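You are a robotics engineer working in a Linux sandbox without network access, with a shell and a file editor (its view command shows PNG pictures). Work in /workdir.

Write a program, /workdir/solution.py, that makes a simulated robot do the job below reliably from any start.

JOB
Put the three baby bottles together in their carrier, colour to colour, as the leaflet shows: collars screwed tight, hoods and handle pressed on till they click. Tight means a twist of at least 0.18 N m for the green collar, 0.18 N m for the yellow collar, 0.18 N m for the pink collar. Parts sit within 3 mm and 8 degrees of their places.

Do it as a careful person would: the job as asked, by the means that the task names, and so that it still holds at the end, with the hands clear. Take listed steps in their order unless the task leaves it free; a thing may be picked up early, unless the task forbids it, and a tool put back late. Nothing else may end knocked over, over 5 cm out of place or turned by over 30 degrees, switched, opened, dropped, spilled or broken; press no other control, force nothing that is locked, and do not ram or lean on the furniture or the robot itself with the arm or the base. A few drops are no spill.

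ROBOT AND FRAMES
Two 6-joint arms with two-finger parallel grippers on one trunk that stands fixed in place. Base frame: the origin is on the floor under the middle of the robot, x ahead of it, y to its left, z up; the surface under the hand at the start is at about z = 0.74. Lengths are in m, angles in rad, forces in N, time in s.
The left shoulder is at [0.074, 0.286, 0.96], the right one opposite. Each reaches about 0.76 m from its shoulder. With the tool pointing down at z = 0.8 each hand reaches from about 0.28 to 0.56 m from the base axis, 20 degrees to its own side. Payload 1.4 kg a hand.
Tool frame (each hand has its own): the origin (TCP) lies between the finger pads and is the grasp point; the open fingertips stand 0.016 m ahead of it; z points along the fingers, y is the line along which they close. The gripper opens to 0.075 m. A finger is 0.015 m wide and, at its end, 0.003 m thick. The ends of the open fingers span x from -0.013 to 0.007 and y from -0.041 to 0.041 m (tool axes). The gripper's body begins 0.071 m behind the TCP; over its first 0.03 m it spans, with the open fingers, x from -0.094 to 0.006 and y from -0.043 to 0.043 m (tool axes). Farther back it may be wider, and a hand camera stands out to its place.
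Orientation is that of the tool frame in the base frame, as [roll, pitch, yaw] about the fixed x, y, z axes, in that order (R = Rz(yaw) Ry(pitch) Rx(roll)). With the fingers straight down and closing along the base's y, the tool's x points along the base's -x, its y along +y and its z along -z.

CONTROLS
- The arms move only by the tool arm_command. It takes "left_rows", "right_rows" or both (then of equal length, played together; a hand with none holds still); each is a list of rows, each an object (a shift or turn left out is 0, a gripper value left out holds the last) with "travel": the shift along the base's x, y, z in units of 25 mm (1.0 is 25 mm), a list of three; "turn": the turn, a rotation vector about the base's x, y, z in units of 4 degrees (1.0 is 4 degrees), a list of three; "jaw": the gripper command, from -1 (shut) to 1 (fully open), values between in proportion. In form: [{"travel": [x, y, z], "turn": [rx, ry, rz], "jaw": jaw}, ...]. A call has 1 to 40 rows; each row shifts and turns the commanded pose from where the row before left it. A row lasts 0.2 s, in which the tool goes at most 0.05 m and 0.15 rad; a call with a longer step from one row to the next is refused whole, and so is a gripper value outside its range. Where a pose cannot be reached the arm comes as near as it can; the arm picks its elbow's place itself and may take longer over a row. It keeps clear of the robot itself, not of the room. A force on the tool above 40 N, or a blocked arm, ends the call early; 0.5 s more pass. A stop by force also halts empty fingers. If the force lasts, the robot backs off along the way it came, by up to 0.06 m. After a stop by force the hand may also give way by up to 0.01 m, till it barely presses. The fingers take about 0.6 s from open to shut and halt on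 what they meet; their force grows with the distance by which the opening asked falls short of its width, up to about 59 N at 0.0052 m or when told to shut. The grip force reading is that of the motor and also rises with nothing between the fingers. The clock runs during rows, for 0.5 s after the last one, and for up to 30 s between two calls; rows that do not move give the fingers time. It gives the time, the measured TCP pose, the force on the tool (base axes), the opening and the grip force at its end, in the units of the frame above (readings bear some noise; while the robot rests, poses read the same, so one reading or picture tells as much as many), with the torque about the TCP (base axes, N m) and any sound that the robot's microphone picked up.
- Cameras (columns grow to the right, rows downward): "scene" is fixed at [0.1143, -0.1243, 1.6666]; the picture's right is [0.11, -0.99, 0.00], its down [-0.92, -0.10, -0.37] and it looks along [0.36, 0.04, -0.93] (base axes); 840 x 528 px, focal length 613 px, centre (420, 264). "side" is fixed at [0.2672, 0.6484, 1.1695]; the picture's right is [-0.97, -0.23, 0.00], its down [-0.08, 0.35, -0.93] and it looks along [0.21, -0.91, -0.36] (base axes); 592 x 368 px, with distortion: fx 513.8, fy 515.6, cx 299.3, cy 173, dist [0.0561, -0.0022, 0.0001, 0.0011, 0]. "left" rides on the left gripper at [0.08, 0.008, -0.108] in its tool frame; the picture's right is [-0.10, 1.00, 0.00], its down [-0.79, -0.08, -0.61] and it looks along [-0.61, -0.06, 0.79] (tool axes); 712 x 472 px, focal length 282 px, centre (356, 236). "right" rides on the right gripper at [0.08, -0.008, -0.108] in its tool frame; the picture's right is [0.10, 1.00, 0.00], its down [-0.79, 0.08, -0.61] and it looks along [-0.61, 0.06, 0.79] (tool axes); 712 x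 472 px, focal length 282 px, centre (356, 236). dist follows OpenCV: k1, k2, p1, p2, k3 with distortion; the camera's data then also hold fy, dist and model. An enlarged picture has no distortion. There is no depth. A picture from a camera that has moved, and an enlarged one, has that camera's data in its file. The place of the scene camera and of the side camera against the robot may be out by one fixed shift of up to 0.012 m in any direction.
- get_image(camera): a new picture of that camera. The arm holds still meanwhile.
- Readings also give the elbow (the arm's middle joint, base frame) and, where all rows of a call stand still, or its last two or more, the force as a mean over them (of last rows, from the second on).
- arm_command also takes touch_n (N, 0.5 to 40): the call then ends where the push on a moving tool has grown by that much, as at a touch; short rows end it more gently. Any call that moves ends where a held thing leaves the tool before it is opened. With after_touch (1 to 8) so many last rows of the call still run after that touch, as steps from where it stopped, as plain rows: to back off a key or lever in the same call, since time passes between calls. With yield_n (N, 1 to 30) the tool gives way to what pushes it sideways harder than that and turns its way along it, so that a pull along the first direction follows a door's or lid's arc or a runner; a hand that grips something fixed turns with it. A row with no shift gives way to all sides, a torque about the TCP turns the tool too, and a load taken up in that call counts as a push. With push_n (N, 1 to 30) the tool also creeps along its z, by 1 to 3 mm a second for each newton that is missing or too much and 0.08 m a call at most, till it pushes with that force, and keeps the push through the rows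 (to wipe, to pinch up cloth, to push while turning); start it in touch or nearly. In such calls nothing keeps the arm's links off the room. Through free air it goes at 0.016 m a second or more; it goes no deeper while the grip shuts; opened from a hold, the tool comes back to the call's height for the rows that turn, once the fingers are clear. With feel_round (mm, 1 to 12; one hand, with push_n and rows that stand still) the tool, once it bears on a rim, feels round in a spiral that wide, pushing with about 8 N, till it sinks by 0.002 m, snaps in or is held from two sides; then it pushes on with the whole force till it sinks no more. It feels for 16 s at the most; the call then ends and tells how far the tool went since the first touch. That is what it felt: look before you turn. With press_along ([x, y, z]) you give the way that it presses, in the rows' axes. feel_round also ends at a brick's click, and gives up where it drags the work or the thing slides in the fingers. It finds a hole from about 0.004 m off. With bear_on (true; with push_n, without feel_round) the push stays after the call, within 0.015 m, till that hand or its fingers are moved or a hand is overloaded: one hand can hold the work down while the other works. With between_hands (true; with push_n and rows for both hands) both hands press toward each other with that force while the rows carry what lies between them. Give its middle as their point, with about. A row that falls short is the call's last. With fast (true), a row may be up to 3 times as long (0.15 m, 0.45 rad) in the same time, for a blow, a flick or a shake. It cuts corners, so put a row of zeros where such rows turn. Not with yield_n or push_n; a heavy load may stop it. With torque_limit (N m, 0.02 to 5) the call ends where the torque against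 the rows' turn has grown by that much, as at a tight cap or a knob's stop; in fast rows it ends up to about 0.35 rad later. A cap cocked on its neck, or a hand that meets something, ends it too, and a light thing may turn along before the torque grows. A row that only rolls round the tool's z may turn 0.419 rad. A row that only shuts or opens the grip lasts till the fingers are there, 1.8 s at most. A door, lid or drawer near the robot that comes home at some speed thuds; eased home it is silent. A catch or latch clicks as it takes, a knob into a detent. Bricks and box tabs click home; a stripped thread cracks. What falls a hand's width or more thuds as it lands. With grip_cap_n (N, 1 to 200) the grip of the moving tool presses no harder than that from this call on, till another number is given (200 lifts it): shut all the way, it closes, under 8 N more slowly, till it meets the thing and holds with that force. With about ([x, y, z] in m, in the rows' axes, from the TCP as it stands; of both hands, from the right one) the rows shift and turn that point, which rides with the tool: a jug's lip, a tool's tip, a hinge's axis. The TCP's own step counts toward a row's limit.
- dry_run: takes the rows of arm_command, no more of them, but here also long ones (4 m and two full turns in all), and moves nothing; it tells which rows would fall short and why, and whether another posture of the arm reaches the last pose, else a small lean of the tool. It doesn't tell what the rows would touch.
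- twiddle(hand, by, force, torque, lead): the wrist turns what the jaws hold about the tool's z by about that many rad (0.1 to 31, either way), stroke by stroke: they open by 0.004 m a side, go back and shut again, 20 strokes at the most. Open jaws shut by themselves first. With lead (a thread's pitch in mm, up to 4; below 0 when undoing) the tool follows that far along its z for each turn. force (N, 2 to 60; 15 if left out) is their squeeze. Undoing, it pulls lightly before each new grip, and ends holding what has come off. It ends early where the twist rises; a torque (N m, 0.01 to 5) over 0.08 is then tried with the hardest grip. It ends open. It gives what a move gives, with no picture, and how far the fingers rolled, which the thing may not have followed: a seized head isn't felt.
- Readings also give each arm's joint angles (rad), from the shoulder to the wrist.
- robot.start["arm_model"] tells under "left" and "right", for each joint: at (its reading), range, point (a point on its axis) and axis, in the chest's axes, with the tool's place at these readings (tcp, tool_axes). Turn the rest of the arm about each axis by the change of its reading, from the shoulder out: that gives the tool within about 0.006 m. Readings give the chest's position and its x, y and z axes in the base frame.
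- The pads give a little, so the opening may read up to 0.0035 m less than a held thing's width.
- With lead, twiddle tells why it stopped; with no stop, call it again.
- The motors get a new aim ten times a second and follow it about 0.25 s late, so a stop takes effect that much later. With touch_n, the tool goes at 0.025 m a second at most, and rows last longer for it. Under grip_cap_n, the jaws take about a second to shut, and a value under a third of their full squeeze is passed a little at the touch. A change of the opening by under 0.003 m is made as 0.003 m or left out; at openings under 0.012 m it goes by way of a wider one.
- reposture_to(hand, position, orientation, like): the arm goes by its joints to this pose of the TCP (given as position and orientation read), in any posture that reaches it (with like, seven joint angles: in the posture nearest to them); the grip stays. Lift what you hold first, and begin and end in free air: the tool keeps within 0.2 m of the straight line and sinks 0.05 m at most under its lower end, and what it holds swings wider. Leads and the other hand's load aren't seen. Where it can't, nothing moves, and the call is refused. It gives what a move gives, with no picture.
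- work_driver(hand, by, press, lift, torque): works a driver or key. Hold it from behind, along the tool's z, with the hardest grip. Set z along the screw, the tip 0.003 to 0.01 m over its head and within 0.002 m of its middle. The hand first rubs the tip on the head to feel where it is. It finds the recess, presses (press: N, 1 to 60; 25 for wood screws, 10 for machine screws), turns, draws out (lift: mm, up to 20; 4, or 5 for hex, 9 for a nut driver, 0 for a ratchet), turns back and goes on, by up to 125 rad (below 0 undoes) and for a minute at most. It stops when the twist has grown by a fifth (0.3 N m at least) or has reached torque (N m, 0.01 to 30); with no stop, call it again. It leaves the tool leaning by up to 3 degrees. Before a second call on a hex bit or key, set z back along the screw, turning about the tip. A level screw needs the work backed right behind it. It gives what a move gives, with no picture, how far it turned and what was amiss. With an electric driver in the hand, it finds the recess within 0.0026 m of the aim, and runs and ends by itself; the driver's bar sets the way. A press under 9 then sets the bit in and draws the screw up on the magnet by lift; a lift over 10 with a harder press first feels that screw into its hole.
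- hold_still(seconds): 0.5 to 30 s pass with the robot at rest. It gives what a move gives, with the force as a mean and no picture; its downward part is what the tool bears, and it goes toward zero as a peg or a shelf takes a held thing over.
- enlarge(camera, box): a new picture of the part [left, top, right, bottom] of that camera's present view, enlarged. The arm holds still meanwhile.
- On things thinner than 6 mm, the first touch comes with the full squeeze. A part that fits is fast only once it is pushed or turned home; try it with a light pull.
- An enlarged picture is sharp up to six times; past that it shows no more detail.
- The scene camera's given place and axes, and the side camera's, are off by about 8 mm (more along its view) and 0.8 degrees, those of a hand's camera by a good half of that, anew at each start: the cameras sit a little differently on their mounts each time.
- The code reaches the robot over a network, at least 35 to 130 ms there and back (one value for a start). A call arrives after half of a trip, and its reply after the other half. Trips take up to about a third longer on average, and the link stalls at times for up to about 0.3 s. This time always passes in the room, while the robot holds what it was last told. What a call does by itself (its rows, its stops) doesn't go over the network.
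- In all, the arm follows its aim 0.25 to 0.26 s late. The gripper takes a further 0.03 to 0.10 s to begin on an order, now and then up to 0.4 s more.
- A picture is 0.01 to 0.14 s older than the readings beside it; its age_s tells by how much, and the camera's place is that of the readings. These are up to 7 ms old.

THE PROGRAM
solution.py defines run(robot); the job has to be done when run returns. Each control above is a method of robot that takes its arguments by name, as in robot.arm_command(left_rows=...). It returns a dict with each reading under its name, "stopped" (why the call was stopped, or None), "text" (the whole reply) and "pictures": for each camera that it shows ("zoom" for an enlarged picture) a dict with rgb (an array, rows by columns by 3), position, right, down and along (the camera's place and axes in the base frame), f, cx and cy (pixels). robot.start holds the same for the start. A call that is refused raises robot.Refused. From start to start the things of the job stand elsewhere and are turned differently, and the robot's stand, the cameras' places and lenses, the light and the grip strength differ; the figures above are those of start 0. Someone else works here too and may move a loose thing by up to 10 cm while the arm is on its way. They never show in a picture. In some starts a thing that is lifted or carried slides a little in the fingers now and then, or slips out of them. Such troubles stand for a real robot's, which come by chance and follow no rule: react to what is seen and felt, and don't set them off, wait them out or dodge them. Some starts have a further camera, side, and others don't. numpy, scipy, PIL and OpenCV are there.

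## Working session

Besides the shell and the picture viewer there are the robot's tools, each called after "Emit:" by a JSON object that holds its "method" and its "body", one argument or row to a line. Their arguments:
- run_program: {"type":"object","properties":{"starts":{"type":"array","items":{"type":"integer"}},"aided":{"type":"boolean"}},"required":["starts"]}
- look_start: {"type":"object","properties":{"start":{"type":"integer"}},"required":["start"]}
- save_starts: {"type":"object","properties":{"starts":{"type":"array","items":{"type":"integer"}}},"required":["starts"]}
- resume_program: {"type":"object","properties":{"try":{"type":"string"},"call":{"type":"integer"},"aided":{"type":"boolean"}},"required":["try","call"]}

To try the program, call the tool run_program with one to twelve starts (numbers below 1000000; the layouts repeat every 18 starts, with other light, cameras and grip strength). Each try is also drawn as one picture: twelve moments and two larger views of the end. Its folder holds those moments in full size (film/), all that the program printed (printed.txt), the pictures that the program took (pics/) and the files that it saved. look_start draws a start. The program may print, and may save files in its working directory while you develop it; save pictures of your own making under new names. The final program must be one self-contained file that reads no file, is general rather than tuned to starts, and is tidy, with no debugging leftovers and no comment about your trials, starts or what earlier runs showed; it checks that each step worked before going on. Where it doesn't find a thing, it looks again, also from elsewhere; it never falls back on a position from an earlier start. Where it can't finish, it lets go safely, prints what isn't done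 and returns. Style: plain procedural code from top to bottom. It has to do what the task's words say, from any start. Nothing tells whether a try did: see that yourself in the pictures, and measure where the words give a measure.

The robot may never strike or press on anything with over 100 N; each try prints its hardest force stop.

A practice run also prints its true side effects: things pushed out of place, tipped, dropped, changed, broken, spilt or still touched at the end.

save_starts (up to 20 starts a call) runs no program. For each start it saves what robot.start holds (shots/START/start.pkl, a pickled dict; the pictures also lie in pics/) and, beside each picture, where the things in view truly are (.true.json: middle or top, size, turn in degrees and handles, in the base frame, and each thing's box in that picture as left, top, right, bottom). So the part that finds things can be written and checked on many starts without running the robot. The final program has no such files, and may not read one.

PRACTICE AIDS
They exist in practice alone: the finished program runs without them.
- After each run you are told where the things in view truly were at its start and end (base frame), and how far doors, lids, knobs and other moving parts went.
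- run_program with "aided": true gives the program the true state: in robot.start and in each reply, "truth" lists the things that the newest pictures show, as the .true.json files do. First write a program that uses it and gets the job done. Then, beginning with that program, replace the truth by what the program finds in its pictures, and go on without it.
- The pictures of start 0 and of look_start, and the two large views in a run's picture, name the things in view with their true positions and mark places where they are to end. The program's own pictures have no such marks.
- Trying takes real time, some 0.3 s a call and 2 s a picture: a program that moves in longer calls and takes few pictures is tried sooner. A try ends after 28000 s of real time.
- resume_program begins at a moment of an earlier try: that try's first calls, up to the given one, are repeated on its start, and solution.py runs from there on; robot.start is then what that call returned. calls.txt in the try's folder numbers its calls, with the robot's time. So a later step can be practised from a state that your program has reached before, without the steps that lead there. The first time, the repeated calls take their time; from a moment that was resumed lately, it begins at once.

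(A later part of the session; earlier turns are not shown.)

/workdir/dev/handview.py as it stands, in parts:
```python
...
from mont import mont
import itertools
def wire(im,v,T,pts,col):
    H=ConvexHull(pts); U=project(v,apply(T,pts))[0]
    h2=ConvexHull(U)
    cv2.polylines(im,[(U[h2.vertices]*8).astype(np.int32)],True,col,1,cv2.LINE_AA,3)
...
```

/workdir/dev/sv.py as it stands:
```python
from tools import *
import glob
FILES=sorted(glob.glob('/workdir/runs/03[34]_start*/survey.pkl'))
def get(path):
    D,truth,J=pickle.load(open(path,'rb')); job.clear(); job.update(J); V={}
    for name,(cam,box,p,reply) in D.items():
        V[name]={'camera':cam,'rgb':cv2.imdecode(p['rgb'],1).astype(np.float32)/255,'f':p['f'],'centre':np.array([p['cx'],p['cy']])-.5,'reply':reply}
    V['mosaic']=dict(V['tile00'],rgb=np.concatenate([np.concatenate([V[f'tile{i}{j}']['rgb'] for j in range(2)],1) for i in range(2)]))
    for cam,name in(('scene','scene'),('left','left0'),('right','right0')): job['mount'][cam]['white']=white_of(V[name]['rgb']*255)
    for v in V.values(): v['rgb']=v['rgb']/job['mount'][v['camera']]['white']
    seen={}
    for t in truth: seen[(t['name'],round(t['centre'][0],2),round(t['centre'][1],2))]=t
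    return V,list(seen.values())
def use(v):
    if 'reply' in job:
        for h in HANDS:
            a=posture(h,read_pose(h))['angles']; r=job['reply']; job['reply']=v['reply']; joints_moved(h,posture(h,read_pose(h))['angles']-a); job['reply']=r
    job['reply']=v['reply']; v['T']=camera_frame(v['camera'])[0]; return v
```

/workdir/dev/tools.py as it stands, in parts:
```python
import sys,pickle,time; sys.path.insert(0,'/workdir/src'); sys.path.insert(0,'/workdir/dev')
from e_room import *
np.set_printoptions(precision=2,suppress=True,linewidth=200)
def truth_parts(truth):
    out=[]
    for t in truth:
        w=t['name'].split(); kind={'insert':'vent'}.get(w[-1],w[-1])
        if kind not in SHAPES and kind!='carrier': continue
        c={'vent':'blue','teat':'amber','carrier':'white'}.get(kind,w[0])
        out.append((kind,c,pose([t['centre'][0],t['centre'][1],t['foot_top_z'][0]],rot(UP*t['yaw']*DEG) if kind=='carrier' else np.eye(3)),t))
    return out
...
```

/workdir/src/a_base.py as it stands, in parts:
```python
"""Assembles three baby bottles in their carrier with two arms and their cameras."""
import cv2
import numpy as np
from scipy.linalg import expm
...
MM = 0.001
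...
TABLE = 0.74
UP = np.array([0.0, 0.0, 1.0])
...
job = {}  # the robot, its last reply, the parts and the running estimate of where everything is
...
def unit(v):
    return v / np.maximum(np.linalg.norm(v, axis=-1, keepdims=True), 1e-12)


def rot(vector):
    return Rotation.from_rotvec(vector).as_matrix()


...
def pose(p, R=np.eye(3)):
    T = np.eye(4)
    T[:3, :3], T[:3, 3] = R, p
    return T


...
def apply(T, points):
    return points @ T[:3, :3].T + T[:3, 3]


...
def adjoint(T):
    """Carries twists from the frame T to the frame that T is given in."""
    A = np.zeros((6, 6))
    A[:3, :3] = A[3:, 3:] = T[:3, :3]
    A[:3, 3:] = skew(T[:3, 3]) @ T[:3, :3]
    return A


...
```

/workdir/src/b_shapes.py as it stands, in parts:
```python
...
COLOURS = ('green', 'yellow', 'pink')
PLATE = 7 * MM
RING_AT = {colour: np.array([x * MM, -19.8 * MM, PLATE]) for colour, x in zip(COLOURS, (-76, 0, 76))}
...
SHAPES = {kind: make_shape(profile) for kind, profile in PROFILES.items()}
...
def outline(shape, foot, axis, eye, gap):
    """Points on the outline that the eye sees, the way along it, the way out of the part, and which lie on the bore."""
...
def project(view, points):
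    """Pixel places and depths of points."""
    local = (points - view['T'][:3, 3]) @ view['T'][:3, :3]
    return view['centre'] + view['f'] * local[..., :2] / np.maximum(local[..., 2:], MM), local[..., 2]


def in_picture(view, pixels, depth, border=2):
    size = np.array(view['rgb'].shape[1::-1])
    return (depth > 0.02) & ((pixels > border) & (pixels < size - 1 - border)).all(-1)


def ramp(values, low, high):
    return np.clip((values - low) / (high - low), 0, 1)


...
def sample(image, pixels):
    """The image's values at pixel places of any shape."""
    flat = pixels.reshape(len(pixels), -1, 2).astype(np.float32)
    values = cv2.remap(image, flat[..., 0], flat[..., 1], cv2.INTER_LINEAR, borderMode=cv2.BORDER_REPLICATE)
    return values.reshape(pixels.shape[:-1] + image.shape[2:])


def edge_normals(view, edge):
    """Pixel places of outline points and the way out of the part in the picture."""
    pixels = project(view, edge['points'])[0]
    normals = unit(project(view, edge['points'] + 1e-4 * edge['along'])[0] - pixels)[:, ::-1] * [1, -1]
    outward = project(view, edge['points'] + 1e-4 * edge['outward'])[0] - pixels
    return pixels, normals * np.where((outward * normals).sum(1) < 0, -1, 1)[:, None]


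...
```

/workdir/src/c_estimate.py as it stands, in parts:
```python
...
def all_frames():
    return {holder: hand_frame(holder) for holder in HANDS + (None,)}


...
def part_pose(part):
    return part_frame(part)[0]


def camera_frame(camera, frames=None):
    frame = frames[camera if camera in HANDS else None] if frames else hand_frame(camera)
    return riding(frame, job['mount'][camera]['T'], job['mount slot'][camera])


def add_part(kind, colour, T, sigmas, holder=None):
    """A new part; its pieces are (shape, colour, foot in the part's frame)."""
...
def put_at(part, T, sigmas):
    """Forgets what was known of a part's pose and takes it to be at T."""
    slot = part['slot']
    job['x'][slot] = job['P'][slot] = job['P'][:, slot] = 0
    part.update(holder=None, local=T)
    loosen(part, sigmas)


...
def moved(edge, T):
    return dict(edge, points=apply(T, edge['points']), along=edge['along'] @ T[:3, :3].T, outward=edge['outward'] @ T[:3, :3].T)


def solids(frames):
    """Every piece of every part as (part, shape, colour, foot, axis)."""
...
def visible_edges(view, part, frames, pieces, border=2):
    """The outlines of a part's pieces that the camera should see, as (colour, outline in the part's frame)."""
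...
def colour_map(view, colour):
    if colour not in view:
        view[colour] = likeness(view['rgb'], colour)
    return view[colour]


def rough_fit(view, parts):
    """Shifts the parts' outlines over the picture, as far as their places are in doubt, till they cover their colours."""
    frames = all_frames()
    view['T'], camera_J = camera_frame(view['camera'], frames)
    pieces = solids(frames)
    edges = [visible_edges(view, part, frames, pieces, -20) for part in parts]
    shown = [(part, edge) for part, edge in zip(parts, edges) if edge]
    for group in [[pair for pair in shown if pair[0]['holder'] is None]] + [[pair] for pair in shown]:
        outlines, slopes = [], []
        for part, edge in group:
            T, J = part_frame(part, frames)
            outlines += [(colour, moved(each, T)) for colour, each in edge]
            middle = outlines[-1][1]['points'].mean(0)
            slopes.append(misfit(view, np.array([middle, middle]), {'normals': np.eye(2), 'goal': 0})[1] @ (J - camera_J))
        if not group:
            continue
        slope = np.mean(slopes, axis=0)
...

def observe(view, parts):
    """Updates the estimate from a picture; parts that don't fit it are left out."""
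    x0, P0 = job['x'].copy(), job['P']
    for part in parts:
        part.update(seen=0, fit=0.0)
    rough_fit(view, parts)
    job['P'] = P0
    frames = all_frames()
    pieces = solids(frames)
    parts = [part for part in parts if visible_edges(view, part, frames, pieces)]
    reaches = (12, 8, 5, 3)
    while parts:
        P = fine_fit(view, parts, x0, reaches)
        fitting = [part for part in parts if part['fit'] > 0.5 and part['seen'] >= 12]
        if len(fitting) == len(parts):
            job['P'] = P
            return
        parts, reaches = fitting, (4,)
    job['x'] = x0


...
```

View /workdir/view/a.png

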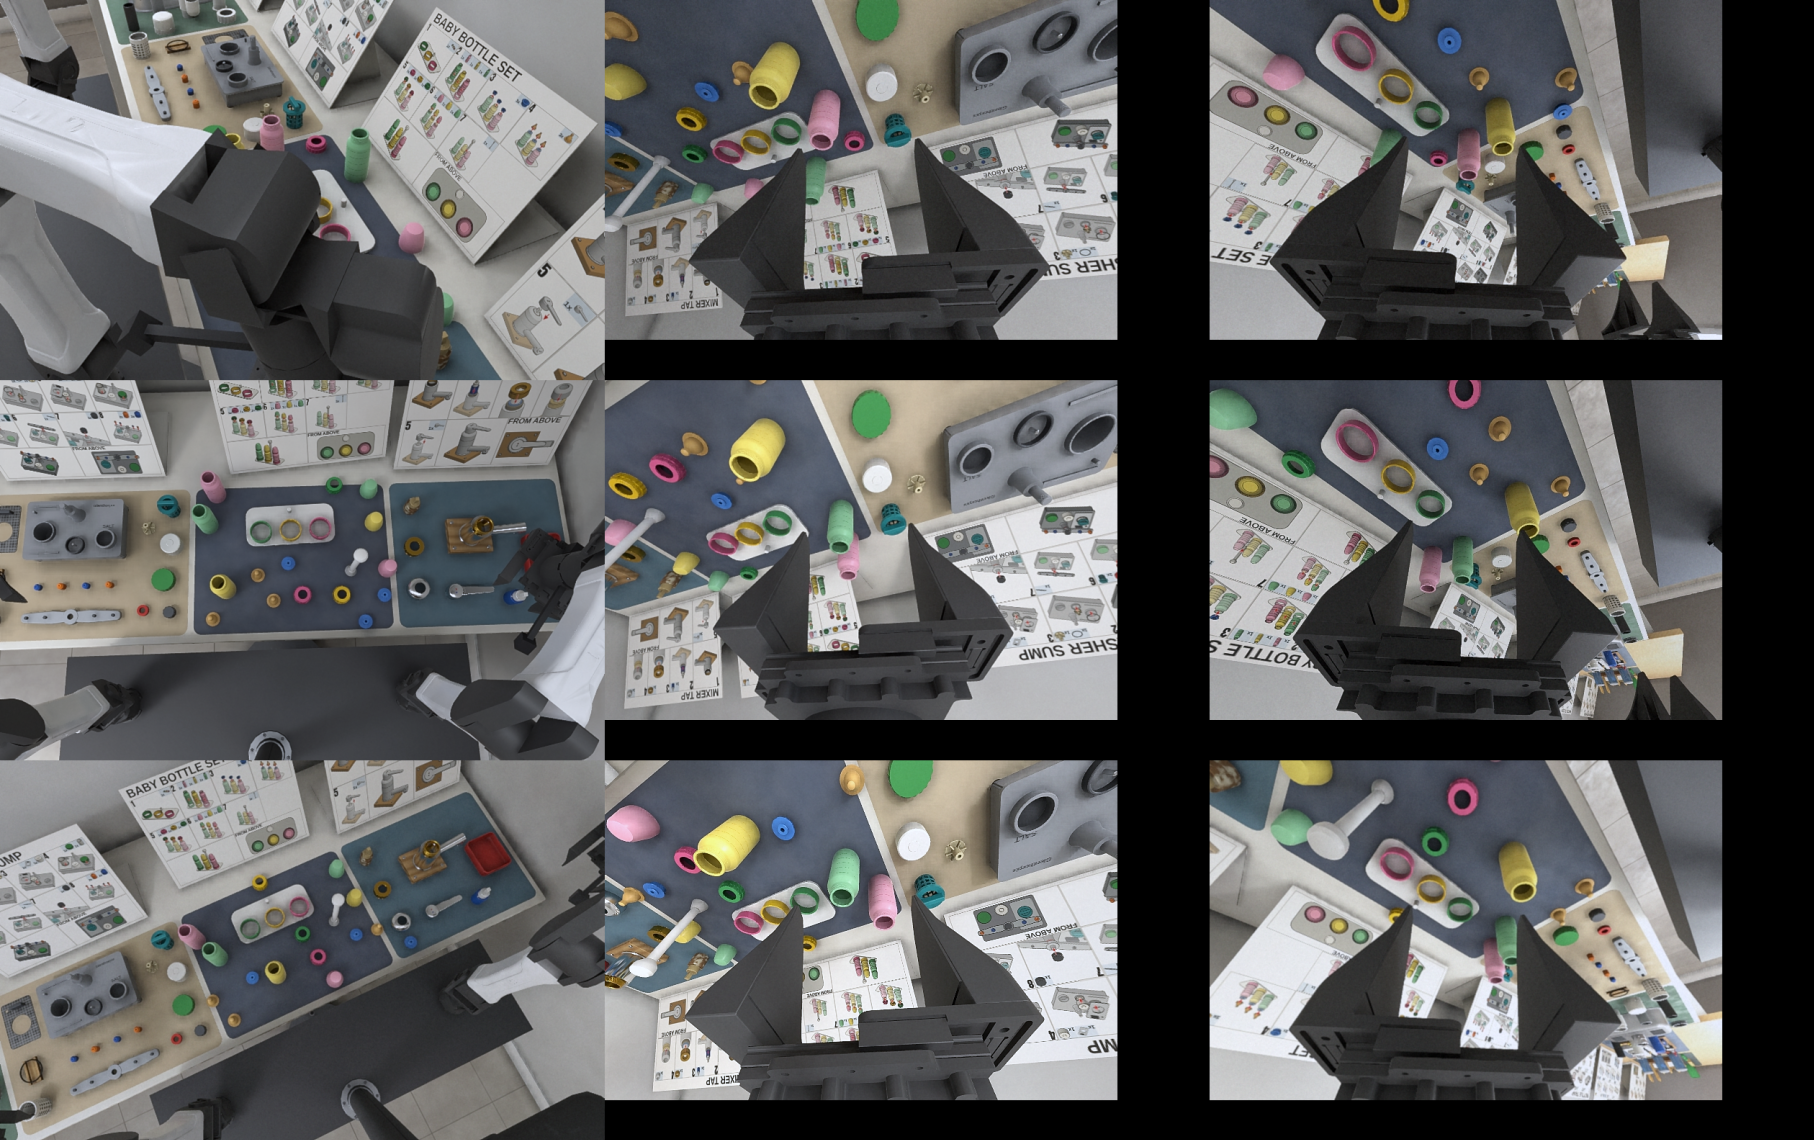

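```bash
cd /workdir; cat > src/f_find.py <<'E'
from e_room import *
# ---------------------------------------------------------------- finding parts in a picture

TABLE_AREA = np.array([(0.17, -0.48), (0.8, 0.48)])


def turn_onto(a, b):
    """The shortest turn that takes the direction a to b."""
    axis = np.cross(a, b) + [1e-9, 0, 0]
    return rot(unit(axis) * np.arctan2(np.linalg.norm(axis), a @ b))


def rest_poses(kind):
    """The ways in which a part can rest on a level surface at height 0, upright first."""
    shape = SHAPES[kind]
    section = np.r_[shape['points'], shape['points'] * [-1, 1]]
    poses = []
    for nr, nz, offset in sorted(np.unique(ConvexHull(section).equations.round(5), axis=0).tolist(), key=lambda face: face[1]):
        contact = section[abs(section @ [nr, nz] + offset) < 0.3 * MM] @ [-nz, nr] - nr * 0.45 * shape['height']
        if nr >= 0 and contact.min() < 1.5 * MM and contact.max() > -1.5 * MM and np.ptp(contact) > 6 * MM:
            count = 1 if nr < 0.01 else 16 + int(shape['height'] / 0.005)
            poses += [pose(-offset * UP, rot(UP * 2 * np.pi * i / count) @ turn_onto(UP, np.array([nr, 0, -nz]))) for i in range(count)]
    return poses


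def scan(view, kind, tint, rest, area):
    """Slides a resting part's outline over an area of the table. Gives the best places as (score, pose)."""
    shape, axis, eye = SHAPES[kind], rest[:3, 2], view['T'][:3, 3]
    xs, ys = (np.arange(low, high, 2.5 * MM) for low, high in area.T)
    middles = np.stack(np.meshgrid(xs, ys, [TABLE + rest[2, 3] + axis[2] * shape['height'] / 2]), -1).reshape(-1, 3)
    pixels, depth = project(view, middles)
    if ('near', tint) not in view:
        view['near', tint] = cv2.resize(colour_map(view, tint), None, fx=0.25, fy=0.25, interpolation=cv2.INTER_AREA)
    keep = in_picture(view, pixels, depth)
    middles, pixels, depth = middles[keep], pixels[keep], depth[keep]
    cells = np.unique(np.floor(middles / 0.07), axis=0, return_inverse=True)[1].ravel()
    found = []
    for cell in np.unique(cells):
        feet = middles[cells == cell] - axis * shape['height'] / 2
        scale = view['f'] / depth[cells == cell].mean()
        around = pixels[cells == cell, None] + scale * shape['radius'] * np.array([(0, 0), (0.8, 0), (-0.8, 0), (0, 0.8), (0, -0.8)])
        feet = feet[sample(view['near', tint], around / 4).mean(1) > 0.12]
        if not len(feet):
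            continue
        centre = feet.mean(0)
        edge = outline(shape, centre, axis, eye, (shape['radius'] + shape['height'] / 3) / 8)
        normals = edge_normals(view, edge)[1] * max(1.5, 2 * MM * scale)
        spots = project(view, edge['points'] + (feet - centre)[:, None])[0]
        inside, outside = (sample(colour_map(view, tint), spots + sign * normals) for sign in (-1, 1))
        contrast = np.linalg.norm(sample(view['rgb'], spots - normals) - sample(view['rgb'], spots + normals), axis=2)
        border = np.where(edge['bore'], 1, 1 - (0.2 if tint == 'white' else 0.7) * outside)
        score = (inside * border * ramp(contrast, 0.02, 0.1)).mean(1)
        found.append((score.max(), pose(feet[score.argmax()], rest[:3, :3])))
    return sorted((each for each in found if each[0] > 0.3), key=lambda each: -each[0])


def middle_of(part, T=None):
    return apply(part_pose(part) if T is None else T, UP * SHAPES[part['pieces'][0][0]]['height'] / 2)


def overlaps(part, T):
    """Whether a part at T would stand where another one is."""
    middle = middle_of(part, T)
    for other, shape, _, foot, axis in solids(all_frames()):
        along = np.clip((middle - foot) @ axis, 0, shape['height'])
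        if other is not part and np.linalg.norm(middle - foot - along * axis) < 0.6 * shape['radius'] + 0.6 * SHAPES[part['pieces'][0][0]]['radius']:
            return True
    return False


def tint_share(view, part):
    """How much of the part's expected area has its tint."""
    T, shares = part_pose(part), []
    frames = all_frames()
    for tint, edge in visible_edges(view, part, frames, solids(frames)):
        pixels, normals = edge_normals(view, moved(edge, T))
        shares += list(sample(colour_map(view, tint), (pixels - 2 * normals)[:, None])[:, 0])
    return np.mean(shares) if shares else 0.0


def try_place(view, part, T):
    """Takes the part to be at T if its outline then fits the picture."""
    x, P = job['x'].copy(), job['P'].copy()
    put_at(part, T, np.zeros(6))
    level = adjoint(pose(np.zeros(3), T[:3, :3].T))
    job['P'][part['slot'], part['slot']] = level @ np.diag(np.square([0.04, 0.04, 0.0003, 0.003, 0.003, 0.2])) @ level.T
    job['parts'].append(part)
    observe(view, [part], rough=False)
    part['share'] = tint_share(view, part)  # DEV
    if part['fit'] > (0.6 if part['colour'] == 'white' else 0.7) and part['seen'] >= 20 and tint_share(view, part) > 0.5:
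        return True
    job['parts'].pop()
    job.update(x=x, P=P)
    return False


def carrier_places(view):
    """Poses of the carrier that two of its rings suggest."""
    rings = {tint: scan(view, 'ring', tint, pose(UP * PLATE), TABLE_AREA)[:3] for tint in COLOURS}
    found = []
    for first, second in (('green', 'pink'), ('green', 'yellow'), ('yellow', 'pink')):
        for (score_a, A), (score_b, B) in itertools.product(rings[first], rings[second]):
            span = B[:3, 3] - A[:3, 3]
            if abs(np.linalg.norm(span) / np.linalg.norm(RING_AT[second] - RING_AT[first]) - 1) < 0.1:
                R = rot(UP * np.arctan2(span[1], span[0]))
                found.append(((score_a + score_b) / 2, pose((A + B)[:3, 3] / 2 - R @ (RING_AT[first] + RING_AT[second]) / 2, R)))
    return found


def missing():
    return [part for part in job['kit'] if not any(part is known for known in job['parts'])]


def find_missing(view, fallen=False):
    """Seeks every part whose place isn't known; with fallen, in any way that it can lie."""
    view['T'] = camera_frame(view['camera'])[0]
    offers = []
    for part in {part['name']: part for part in missing()}.values():
        if part['kind'] == 'carrier':
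            places = carrier_places(view)
        else:
            rests = rest_poses(part['kind'])[:None if fallen else 1]
            places = [place for rest in rests for place in scan(view, *part['pieces'][0][:2], rest, part.get('area', TABLE_AREA))]
        offers += [(score, part['name'], T) for score, T in sorted(places, key=lambda place: -place[0])[:10]]
    for score, name, T in sorted(offers, key=lambda offer: -offer[0]):
        part = next((part for part in missing() if part['name'] == name), None)
        if part and (part['kind'] == 'carrier' or not overlaps(part, T)):
            ok = try_place(view, part, T)
            job.setdefault('tried', []).append((name, score, T[:3, 3], ok, part['fit'], part['share']))  # DEV


def list_kit():
    kinds = [('carrier', 'white'), ('handle', 'white')] + [('vent', 'blue'), ('teat', 'amber')] * 3
    kinds += itertools.product(('bottle', 'collar', 'hood'), COLOURS)
    job['kit'] = [add_part(kind, colour, np.eye(4), np.zeros(6)) for kind, colour in kinds]
E
python3 - <<'E'
s=open('/workdir/src/a_base.py').read()
s=s.replace("import cv2\n","import itertools\n\nimport cv2\n"); open('/workdir/src/a_base.py','w').write(s)
s=open('/workdir/src/c_estimate.py').read()
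s=s.replace("def observe(view, parts):","def observe(view, parts, rough=True):").replace("    rough_fit(view, parts)\n    job['P'] = P0\n","    if rough:\n        rough_fit(view, parts)\n    job['P'] = P0\n")
s=s.replace("    reaches = (12, 8, 5, 3)\n","    reaches = (12, 8, 5, 3) if rough else (5, 3)\n    view['T'] = camera_frame(view['camera'], frames)[0]\n")
s=s.replace("""    pieces = solids(frames)
    parts = [part for part in parts if visible_edges(view, part, frames, pieces)]
    reaches = (12, 8, 5, 3) if rough else (5, 3)
    view['T'] = camera_frame(view['camera'], frames)[0]
""","""    pieces, view['T'] = solids(frames), camera_frame(view['camera'], frames)[0]
    parts = [part for part in parts if visible_edges(view, part, frames, pieces)]
    reaches = (12, 8, 5, 3) if rough else (5, 3)
""")
open('/workdir/src/c_estimate.py','w').write(s)
E
sed -i 's/^from e_room import \*/from f_find import */' dev/tools.py
cat > dev/t_find.py <<'E'
from sv import *
import time
for k in SHAPES: print(k,sorted({(round(np.degrees(np.arccos(T[2,2]))),round(T[2,3]*1e3,1)) for T in rest_poses(k)}),end='; ')
print()
names=sys.argv[1].split(',')
for f in FILES:
    V,truth=get(f); job['reply']=V['scene']['reply']; list_kit(); TP=truth_parts(truth); t0=time.time(); out=f.split('/')[-2][4:]
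    for name in names:
        v=use(V[name]); job['tried']=[]
        if job['parts']: observe(v,job['parts'])
        find_missing(v)
        good=[];bad=[]
        for n,s,p,ok,fit,sh in job['tried']:
            d=min([np.linalg.norm((T[:3,3]-p)[:2]) for k,c,T,t in TP if f'{c} {k}'==n]+[9])
            if 'handle' in n: out+=f' [H {s:.2f} {p[:2]} {fit:.2f} {sh:.2f} {ok}]'
            elif d<.04 and ok: good.append((s,fit,sh))
            elif d<.04: out+=f' (rej {n} {s:.2f} {fit:.2f} {sh:.2f})'
            else: out+=f" ({'FALSE' if ok else 'no'} {n} {s:.2f} {fit:.2f} {sh:.2f})"
        out+=f" |{name} {len(job['parts'])} min {np.min(good,0) if good else ''}"
    err=[min(np.linalg.norm((T[:3,3]-part_pose(p)[:3,3])[:2]) for k,c,T,t in TP if f'{c} {k}'==p['name']) for p in job['parts'] if p['kind']!='handle']
    print(out,'err %.1f'%(max(err+[0])*1e3),[p['name'] for p in missing()],'%.1fs'%(time.time()-t0))
E
cd dev; python3 t_find.py mosaic,left0,right0,left1,right1
```

```text
bottle [(0, np.float64(-0.0)), (90, np.float64(24.1)), (180, np.float64(112.0))]; vent [(0, np.float64(-0.0)), (71, np.float64(12.8)), (180, np.float64(17.0))]; teat [(0, np.float64(-0.0)), (112, np.float64(17.0))]; collar [(0, np.float64(-0.0)), (90, np.float64(22.2)), (108, np.float64(24.2)), (180, np.float64(18.0))]; hood [(0, np.float64(-0.0)), (102, np.float64(24.5)), (180, np.float64(43.0))]; handle [(0, np.float64(-0.0)), (90, np.float64(15.1)), (180, np.float64(175.0))]; ring [(0, np.float64(-0.0)), (90, np.float64(27.6)), (180, np.float64(20.0))]; peg [(0, np.float64(-0.0)), (90, np.float64(5.6)), (180, np.float64(18.0))]; 
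start18 (rej yellow bottle 0.94 0.61 0.95) (rej amber teat 0.94 0.33 0.53) [H 0.93 [ 0.58 -0.24] 0.53 1.00 False] (rej pink bottle 0.83 0.61 0.84) (rej white carrier 0.78 0.26 0.31) (rej white carrier 0.75 0.37 0.32) (rej white carrier 0.73 0.42 0.34) (rej green hood 0.72 0.68 0.73) (no amber teat 0.64 0.29 0.52) [H 0.56 [0.52 0.01] 0.09 0.78 False] [H 0.56 [0.19 0.15] 0.10 1.00 False] [H 0.55 [ 0.52 -0.05] 0.12 0.89 False] [H 0.53 [0.7  0.39] 0.30 0.80 False] (FALSE green hood 0.52 0.71 1.00) [H 0.52 [0.7  0.39] 0.34 0.80 False] [H 0.52 [0.7  0.35] 0.29 0.90 False] [H 0.51 [0.24 0.05] 0.13 0.66 False] [H 0.50 [0.69 0.34] 0.27 0.91 False] [H 0.50 [0.79 0.31] 0.33 0.95 False] (no amber teat 0.40 0.52 0.44) (no amber teat 0.38 0.35 0.54) (no amber teat 0.33 0.13 0.15) (no amber teat 0.31 0.35 0.36) |mosaic 13 min [0.48 0.77 0.75] [H 0.72 [ 0.58 -0.25] 0.74 0.88 True] (rej pink bottle 0.51 0.52 0.56) |left0 16 min [0.63 0.73 0.67] |right0 16 min  (rej pink bottle 0.42 0.40 0.52) |left1 16 min  (rej pink bottle 0.31 0.22 0.24) |right1 16 min  err 408.5 ['pink bottle'] 11.2s
start19 (rej pink bottle 0.97 0.51 0.80) (rej blue vent 0.97 0.29 0.62) (rej green collar 0.95 0.28 0.52) (rej white carrier 0.88 0.30 0.32) [H 0.86 [ 0.67 -0.37] 0.47 0.92 False] (rej blue vent 0.85 0.38 0.69) (rej blue vent 0.82 0.32 0.70) (rej green bottle 0.82 0.61 0.97) (rej white carrier 0.77 0.31 0.23) (rej white carrier 0.77 0.43 0.28) (rej white carrier 0.66 0.41 0.36) [H 0.65 [ 0.56 -0.03] 0.19 0.86 False] (rej white carrier 0.59 0.22 0.22) (rej white carrier 0.59 0.23 0.23) [H 0.56 [ 0.73 -0.4 ] 0.34 0.91 False] (rej white carrier 0.55 0.50 0.38) [H 0.55 [0.78 0.4 ] 0.26 0.86 False] [H 0.54 [0.77 0.36] 0.24 0.83 False] [H 0.53 [0.77 0.07] 0.31 1.00 False] [H 0.53 [0.57 0.02] 0.24 0.65 False] [H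 0.53 [ 0.56 -0.04] 0.30 0.90 False] [H 0.51 [ 0.65 -0.35] 0.47 0.82 False] [H 0.51 [ 0.55 -0.11] 0.15 0.79 False] (rej white carrier 0.37 0.56 0.79) (no green collar 0.32 0.17 0.19) |mosaic 9 min [0.93 0.87 0.97] [H 0.63 [ 0.67 -0.36] 0.65 0.95 True] |left0 17 min [0.48 0.68 0.73] |right0 17 min  |left1 17 min  |right1 17 min  err 8.1 [] 8.8s
start20 [H 0.94 [ 0.59 -0.15] 1.00 0.98 True] |mosaic 17 min [0.79 0.72 0.73] |left0 17 min  |right0 17 min  |left1 17 min  |right1 17 min  err 8.1 [] 7.2s
start21 (rej blue vent 0.91 0.20 0.59) (rej pink bottle 0.89 0.14 0.49) (rej yellow hood 0.88 0.16 0.47) (rej yellow bottle 0.87 0.11 0.43) [H 0.81 [ 0.68 -0.18] 0.30 0.65 False] (rej white carrier 0.75 0.14 0.23) (rej pink bottle 0.72 0.17 0.50) (rej amber teat 0.71 0.29 0.41) (rej white carrier 0.70 0.15 0.23) (rej white carrier 0.67 0.13 0.23) (rej white carrier 0.62 0.16 0.25) (no amber teat 0.56 0.31 0.54) (no yellow hood 0.55 0.19 0.32) (rej white carrier 0.55 0.17 0.25) [H 0.54 [0.61 0.03] 0.10 0.80 False] (no amber teat 0.52 0.24 0.61) [H 0.52 [ 0.35 -0.17] 0.09 0.85 False] [H 0.52 [0.61 0.11] 0.14 0.74 False] [H 0.51 [ 0.59 -0.04] 0.10 0.76 False] (no yellow hood 0.50 0.28 0.82) (no amber teat 0.48 0.18 0.66) [H 0.48 [0.28 0.  ] 0.40 0.86 False] [H 0.48 [ 0.43 -0.23] 0.23 0.41 False] [H 0.46 [ 0.7  -0.18] 0.10 0.78 False] [H 0.46 [ 0.5  -0.18] 0.03 0.34 False] [H 0.46 [0.56 0.16] 0.04 0.25 False] (no amber teat 0.43 0.06 0.62) (no amber teat 0.41 0.17 0.45) (no amber teat 0.41 0.33 0.40) (no yellow hood 0.41 0.32 0.18) (rej blue vent 0.36 0.14 0.39) (no amber teat 0.36 0.19 0.44) (no yellow bottle 0.34 0.18 0.31) (no yellow bottle 0.34 0.05 0.06) (no pink bottle 0.33 0.09 0.11) (no yellow bottle 0.30 0.13 0.38) |mosaic 11 min [0.4  0.86 0.93] [H 0.57 [ 0.78 -0.44] 0.25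 0.95 False] [H 0.55 [ 0.76 -0.44] 0.33 0.81 False] [H 0.53 [ 0.76 -0.42] 0.23 0.93 False] [H 0.50 [0.75 0.04] 0.18 0.99 False] [H 0.49 [0.78 0.47] 0.29 0.89 False] [H 0.49 [ 0.8  -0.04] 0.32 0.83 False] [H 0.47 [0.59 0.11] 0.34 0.83 False] [H 0.47 [ 0.77 -0.42] 0.17 0.95 False] [H 0.46 [0.8  0.03] 0.15 1.00 False] [H 0.45 [0.42 0.31] 0.23 0.56 False] |left0 16 min [0.53 0.69 0.72] [H 0.71 [ 0.68 -0.19] 0.83 1.00 True] |right0 17 min  |left1 17 min  |right1 17 min  err 13.7 [] 9.9s
start22 (rej pink bottle 0.92 0.64 0.80) (rej green bottle 0.90 0.60 0.83) [H 0.89 [ 0.37 -0.17] 0.07 0.51 False] (rej blue vent 0.88 0.20 0.64) (rej blue vent 0.81 0.33 0.69) (rej blue vent 0.80 0.28 0.72) (rej white carrier 0.72 0.20 0.27) (rej white carrier 0.62 0.22 0.27) (rej white carrier 0.61 0.20 0.27) [H 0.53 [ 0.62 -0.19] 0.10 1.00 False] [H 0.53 [0.74 0.4 ] 0.23 0.93 False] [H 0.51 [0.42 0.01] 0.07 0.61 False] [H 0.50 [ 0.17 -0.22] 0.14 0.91 False] [H 0.50 [0.63 0.42] 0.20 0.81 False] [H 0.48 [0.63 0.44] 0.15 0.77 False] [H 0.48 [ 0.43 -0.06] 0.11 0.67 False] [H 0.47 [ 0.74 -0.09] 0.17 0.90 False] [H 0.47 [ 0.17 -0.16] 0.16 0.74 False] |mosaic 13 min [0.43 0.77 0.95] [H 0.95 [ 0.37 -0.17] 0.94 1.00 True] |left0 16 min [0.66 0.75 0.66] |right0 16 min  |left1 17 min [0.9  0.92 1.  ] |right1 17 min  err 19.8 [] 9.2s
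start23 [H 0.92 [ 0.47 -0.08] 0.26 0.55 False] (rej blue vent 0.89 0.28 0.65) (rej blue vent 0.88 0.23 0.63) (rej white carrier 0.77 0.49 0.34) (rej white carrier 0.67 0.52 0.69) (rej white carrier 0.65 0.49 0.35) [H 0.56 [0.18 0.18] 0.27 0.86 False] [H 0.54 [0.18 0.03] 0.29 0.83 False] [H 0.52 [ 0.18 -0.02] 0.30 0.85 False] [H 0.50 [0.18 0.1 ] 0.21 0.80 False] [H 0.50 [ 0.62 -0.06] 0.10 0.99 False] [H 0.49 [0.68 0.31] 0.23 0.80 False] [H 0.49 [ 0.77 -0.31] 0.09 1.00 False] [H 0.48 [0.46 0.06] 0.13 0.67 False] [H 0.47 [ 0.47 -0.02] 0.12 0.60 False] |mosaic 14 min [0.34 0.85 0.88] [H 0.90 [ 0.46 -0.08] 0.90 1.00 True] |left0 17 min [0.69 0.65 0.68] |right0 17 min  |left1 17 min  |right1 17 min  err 13.0 [] 9.8s
start24 (rej green collar 0.98 0.25 0.44) (rej amber teat 0.98 0.18 0.44) (rej blue vent 0.96 0.24 0.49) (rej yellow hood 0.95 0.09 0.41) (rej blue vent 0.94 0.18 0.59) [H 0.94 [ 0.37 -0.36] 0.09 0.64 False] (rej green bottle 0.93 0.20 0.52) (rej pink collar 0.93 0.25 0.42) (rej amber teat 0.92 0.14 0.50) (rej pink hood 0.89 0.10 0.36) (rej blue vent 0.89 0.17 0.52) (rej white carrier 0.88 0.18 0.25) (rej white carrier 0.87 0.11 0.20) (rej white carrier 0.86 0.17 0.20) (rej pink hood 0.86 0.13 0.40) (rej yellow collar 0.83 0.15 0.42) (no yellow hood 0.67 0.30 0.45) (rej white carrier 0.64 0.24 0.28) [H 0.64 [ 0.37 -0.35] 0.55 0.87 False] (rej white carrier 0.63 0.35 0.33) (rej white carrier 0.62 0.15 0.19) (rej white carrier 0.61 0.07 0.15) [H 0.59 [ 0.59 -0.02] 0.10 0.64 False] (no amber teat 0.58 0.09 0.22) (no amber teat 0.57 0.13 0.10) [H 0.56 [ 0.59 -0.09] 0.08 0.63 False] [H 0.55 [0.78 0.39] 0.38 0.83 False] (FALSE pink hood 0.54 0.75 1.00) (no yellow collar 0.53 0.27 0.37) [H 0.53 [0.29 0.14] 0.17 0.91 False] [H 0.52 [0.74 0.34] 0.26 0.90 False] [H 0.51 [0.75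 0.38] 0.25 0.83 False] [H 0.51 [0.28 0.03] 0.26 0.95 False] [H 0.50 [0.26 0.15] 0.16 0.99 False] (no yellow collar 0.49 0.07 0.21) (no pink collar 0.40 0.11 0.21) (no amber teat 0.38 0.07 0.20) (no yellow collar 0.37 0.17 0.17) (no yellow collar 0.37 0.17 0.19) (no yellow collar 0.36 0.17 0.21) (no yellow hood 0.34 0.20 0.20) (no green collar 0.34 0.11 0.13) (no amber teat 0.34 0.04 0.11) (no green bottle 0.32 0.10 0.14) (no yellow hood 0.32 0.19 0.22) (no amber teat 0.32 0.26 0.16) (no yellow hood 0.32 0.08 0.10) (no green collar 0.31 0.30 0.27) (rej pink collar 0.30 0.17 0.40) |mosaic 5 min [0.94 0.91 0.99] [H 0.57 [0.71 0.3 ] 0.31 0.99 False] [H 0.56 [ 0.69 -0.43] 0.27 1.00 False] [H 0.56 [0.78 0.15] 0.54 1.00 False] [H 0.55 [ 0.7  -0.47] 0.26 1.00 False] [H 0.55 [0.77 0.16] 0.56 1.00 False] [H 0.54 [0.71 0.22] 0.45 0.95 False] [H 0.52 [ 0.66 -0.39] 0.22 0.89 False] [H 0.51 [ 0.78 -0.48] 0.21 0.96 False] [H 0.51 [0.7 0.3] 0.29 0.96 False] [H 0.50 [0.75 0.1 ] 0.38 1.00 False] (rej blue vent 0.33 0.32 0.52) |left0 14 min [0.61 0.65 0.69] [H 0.86 [ 0.37 -0.34] 0.81 1.00 True] |right0 16 min [0.86 1.   1.  ] |left1 17 min [0.89 0.94 1.  ] |right1 17 min  err 390.2 [] 9.9s
start25 [H 0.95 [ 0.36 -0.2 ] 1.00 0.99 True] (rej pink hood 0.95 0.61 1.00) (rej amber teat 0.94 0.29 0.53) (rej blue vent 0.93 0.25 0.72) (rej blue vent 0.92 0.24 0.68) (rej white carrier 0.72 0.34 0.28) (rej white carrier 0.66 0.33 0.26) (rej white carrier 0.64 0.33 0.27) (no pink hood 0.53 0.67 0.00) (no pink hood 0.36 0.20 0.34) |mosaic 13 min [0.86 0.8  0.95] (no pink hood 0.52 0.00 0.00) (rej pink hood 0.46 0.83 1.00) (no pink hood 0.37 1.00 0.75) (rej pink hood 0.33 0.32 0.82) |left0 15 min [0.68 0.68 0.73] |right0 16 min [0.93 0.9  1.  ] |left1 17 min [0.92 0.92 1.  ] |right1 17 min  err 4.9 []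 9.9s
start27 (rej blue vent 0.97 0.24 0.61) (rej amber teat 0.95 0.12 0.46) (rej amber teat 0.95 0.15 0.42) (rej amber teat 0.95 0.26 0.47) (rej pink bottle 0.92 0.10 0.42) (rej yellow hood 0.88 0.16 0.50) (rej green hood 0.88 0.24 0.51) (rej green bottle 0.83 0.13 0.49) (rej blue vent 0.80 0.24 0.64) [H 0.79 [ 0.52 -0.31] 0.14 0.82 False] (rej white carrier 0.72 0.14 0.23) (rej white carrier 0.65 0.14 0.25) (rej white carrier 0.64 0.12 0.22) (no amber teat 0.62 0.24 0.39) (no green hood 0.52 0.38 0.54) [H 0.51 [ 0.56 -0.16] 0.26 0.61 False] (no green hood 0.48 0.15 0.63) [H 0.48 [0.3  0.11] 0.17 0.60 False] [H 0.48 [0.79 0.33] 0.15 0.96 False] [H 0.48 [ 0.55 -0.09] 0.17 0.74 False] [H 0.48 [ 0.56 -0.03] 0.08 0.86 False] [H 0.48 [ 0.56 -0.1 ] 0.06 0.88 False] [H 0.47 [0.3  0.48] 0.19 0.74 False] [H 0.46 [0.3  0.05] 0.19 0.55 False] [H 0.45 [ 0.54 -0.17] 0.15 0.36 False] (rej green bottle 0.45 0.16 0.47) (no yellow hood 0.44 0.31 0.33) (no amber teat 0.40 0.38 0.65) (no amber teat 0.38 0.22 0.23) (rej pink bottle 0.37 0.10 0.45) (rej pink bottle 0.34 0.10 0.41) (no green hood 0.33 0.07 0.16) |mosaic 7 min [0.97 0.91 0.98] [H 0.87 [ 0.51 -0.31] 0.92 1.00 True] |left0 16 min [0.63 0.72 0.73] |right0 17 min [0.78 0.77 0.87] |left1 17 min  |right1 17 min  err 10.9 [] 9.5s
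start28 (rej yellow bottle 1.00 0.57 0.77) (rej amber teat 0.98 0.23 0.33) (rej pink collar 0.98 0.25 0.46) (rej yellow collar 0.97 0.22 0.47) (rej blue vent 0.96 0.22 0.66) (rej yellow hood 0.95 0.34 0.39) (rej amber teat 0.94 0.06 0.28) (rej green collar 0.93 0.28 0.39) [H 0.93 [ 0.41 -0.22] 0.97 0.95 True] (rej amber teat 0.93 0.05 0.27) (rej pink bottle 0.90 0.37 0.39) (rej blue vent 0.90 0.26 0.60) (rej blue vent 0.89 0.18 0.57) (rej green bottle 0.88 0.27 0.50) (rej white carrier 0.87 0.18 0.17) (rej white carrier 0.81 0.15 0.19) (rej white carrier 0.80 0.16 0.19) (rej green collar 0.62 0.27 0.37) (rej white carrier 0.55 0.21 0.23) (no amber teat 0.53 0.23 0.35) (no yellow collar 0.53 0.08 0.35) (no yellow hood 0.52 0.14 0.93) (rej pink bottle 0.51 0.63 0.76) (no yellow hood 0.51 0.18 0.38) (no yellow hood 0.50 0.16 0.41) (no yellow collar 0.47 0.15 0.38) (no amber teat 0.46 0.27 0.59) (no amber teat 0.45 0.11 0.37) (no yellow collar 0.45 0.17 0.41) (no yellow collar 0.43 0.14 0.22) (rej yellow collar 0.43 0.08 0.20) (no pink collar 0.43 0.16 0.21) (no yellow collar 0.43 0.23 0.45) (no yellow collar 0.40 0.16 0.91) (no amber teat 0.39 0.12 0.34) (no yellow hood 0.39 0.25 0.17) (no yellow bottle 0.38 0.14 0.38) (no green collar 0.37 0.13 0.13) (no green collar 0.35 0.02 0.32) (no green bottle 0.33 0.18 0.36) (no amber teat 0.33 0.19 0.45) (no yellow hood 0.33 0.32 0.83) (no amber teat 0.33 0.07 0.14) (no green collar 0.33 0.10 0.15) (no amber teat 0.31 0.14 0.08) (rej yellow hood 0.31 0.36 0.52) (no green collar 0.31 0.19 0.13) (rej blue vent 0.30 0.10 0.39) |mosaic 4 min [0.47 0.8  0.88] (no yellow hood 0.42 0.81 0.96) (no yellow hood 0.40 1.00 1.00) |left0 16 min [0.53 0.72 0.71] |right0 17 min [0.96 1.   0.99] |left1 17 min  |right1 17 min  err 10.6 [] 7.9s
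start30 (rej blue vent 0.92 0.28 0.69) [H 0.86 [ 0.28 -0.16] 0.22 0.70 False] (rej blue vent 0.83 0.28 0.68) [H 0.77 [ 0.28 -0.16] 0.89 1.00 True] (no blue vent 0.58 0.17 0.28) (rej blue vent 0.30 0.11 0.45) |mosaic 15 min [0.79 0.61 0.72] |left0 17 min [0.85 0.84 1.  ] |right0 17 min  |left1 17 min  |right1 17 min  err 12.3 [] 6.1s
start31 [H 0.75 [ 0.62 -0.27] 0.78 0.98 True] |mosaic 17 min [0.74 0.64 0.74] |left0 17 min  |right0 17 min  |left1 17 min  |right1 17 min  err 3.5 [] 7.6s
start33 (rej amber teat 0.89 0.26 0.49) (rej yellow collar 0.89 0.62 0.83) (rej green collar 0.89 0.32 0.46) (rej pink bottle 0.88 0.30 0.59) (rej amber teat 0.84 0.35 0.47) (rej green hood 0.82 0.31 0.38) (rej yellow bottle 0.72 0.19 0.48) (rej white carrier 0.72 0.22 0.20) [H 0.71 [ 0.32 -0.36] 0.69 0.97 True] (rej white carrier 0.63 0.23 0.24) (no yellow collar 0.63 0.42 0.51) (rej white carrier 0.59 0.28 0.24) (no green hood 0.53 0.30 0.77) (no amber teat 0.52 0.18 0.37) (no yellow collar 0.48 0.42 0.68) (rej yellow bottle 0.48 0.10 0.54) (rej green hood 0.48 0.22 0.34) (no green hood 0.47 0.28 0.58) (no green hood 0.39 0.33 0.19) (no amber teat 0.39 0.11 0.23) (no green hood 0.39 0.35 0.27) (no yellow bottle 0.38 0.37 0.19) (no green collar 0.36 0.17 0.98) (no amber teat 0.36 0.26 0.44) (no green collar 0.34 0.31 0.69) (no pink bottle 0.34 0.24 0.24) (no green hood 0.33 0.32 0.12) (no green hood 0.33 0.12 0.29) (no yellow bottle 0.32 0.26 0.10) (no yellow bottle 0.31 0.28 0.29) |mosaic 9 min [0.82 0.8  0.86] (rej green hood 0.80 1.00 1.00) (rej green hood 0.42 1.00 1.00) (no green hood 0.36 0.33 0.42) (no green hood 0.33 0.00 0.00) (no green hood 0.31 0.00 0.00) |left0 16 min [0.68 0.73 0.73] |right0 16 min  |left1 17 min [0.99 1.   1.  ] |right1 17 min  err 7.6 [] 7.7s
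start34 (rej pink bottle 0.64 0.45 0.57) [H 0.60 [0.17 0.41] 0.34 0.77 False] [H 0.57 [0.17 0.43] 0.32 0.76 False] (rej pink bottle 0.55 0.62 0.65) [H 0.55 [0.64 0.41] 0.37 0.89 False] [H 0.53 [0.66 0.44] 0.43 0.82 False] [H 0.53 [0.63 0.42] 0.32 0.89 False] [H 0.53 [0.63 0.42] 0.31 0.88 False] [H 0.52 [ 0.18 -0.31] 0.38 0.38 False] [H 0.52 [0.79 0.48] 0.37 0.92 False] (no green hood 0.52 0.00 0.00) [H 0.51 [0.61 0.35] 0.33 0.83 False] [H 0.49 [0.23 0.45] 0.28 0.63 False] (rej green hood 0.40 0.37 0.43) (no amber teat 0.40 0.34 0.41) (no yellow collar 0.37 0.21 0.39) (no yellow hood 0.35 0.29 0.32) (no yellow collar 0.34 0.18 0.34) (no amber teat 0.34 0.16 0.38) (no yellow collar 0.33 0.24 0.38) (no amber teat 0.33 0.21 0.33) (rej pink bottle 0.31 0.55 0.64) |mosaic 3 min [0.82 0.71 0.8 ] [H 0.82 [ 0.43 -0.31] 0.93 1.00 True] (rej blue vent 0.74 0.93 1.00) (no amber teat 0.58 0.58 0.81) (no amber teat 0.40 0.35 0.80) (no amber teat 0.36 0.32 0.51) (no amber teat 0.35 0.35 0.33) |left0 14 min [0.61 0.72 0.72] (no amber teat 0.65 0.50 0.91) (no amber teat 0.36 0.40 0.44) (no amber teat 0.31 0.47 0.31) |right0 14 min  (FALSE amber teat 0.69 0.71 0.89) |left1 16 min [0.81 0.77 0.99] |right1 17 min [0.91 0.95 0.95] err 496.1 [] 9.0s
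```

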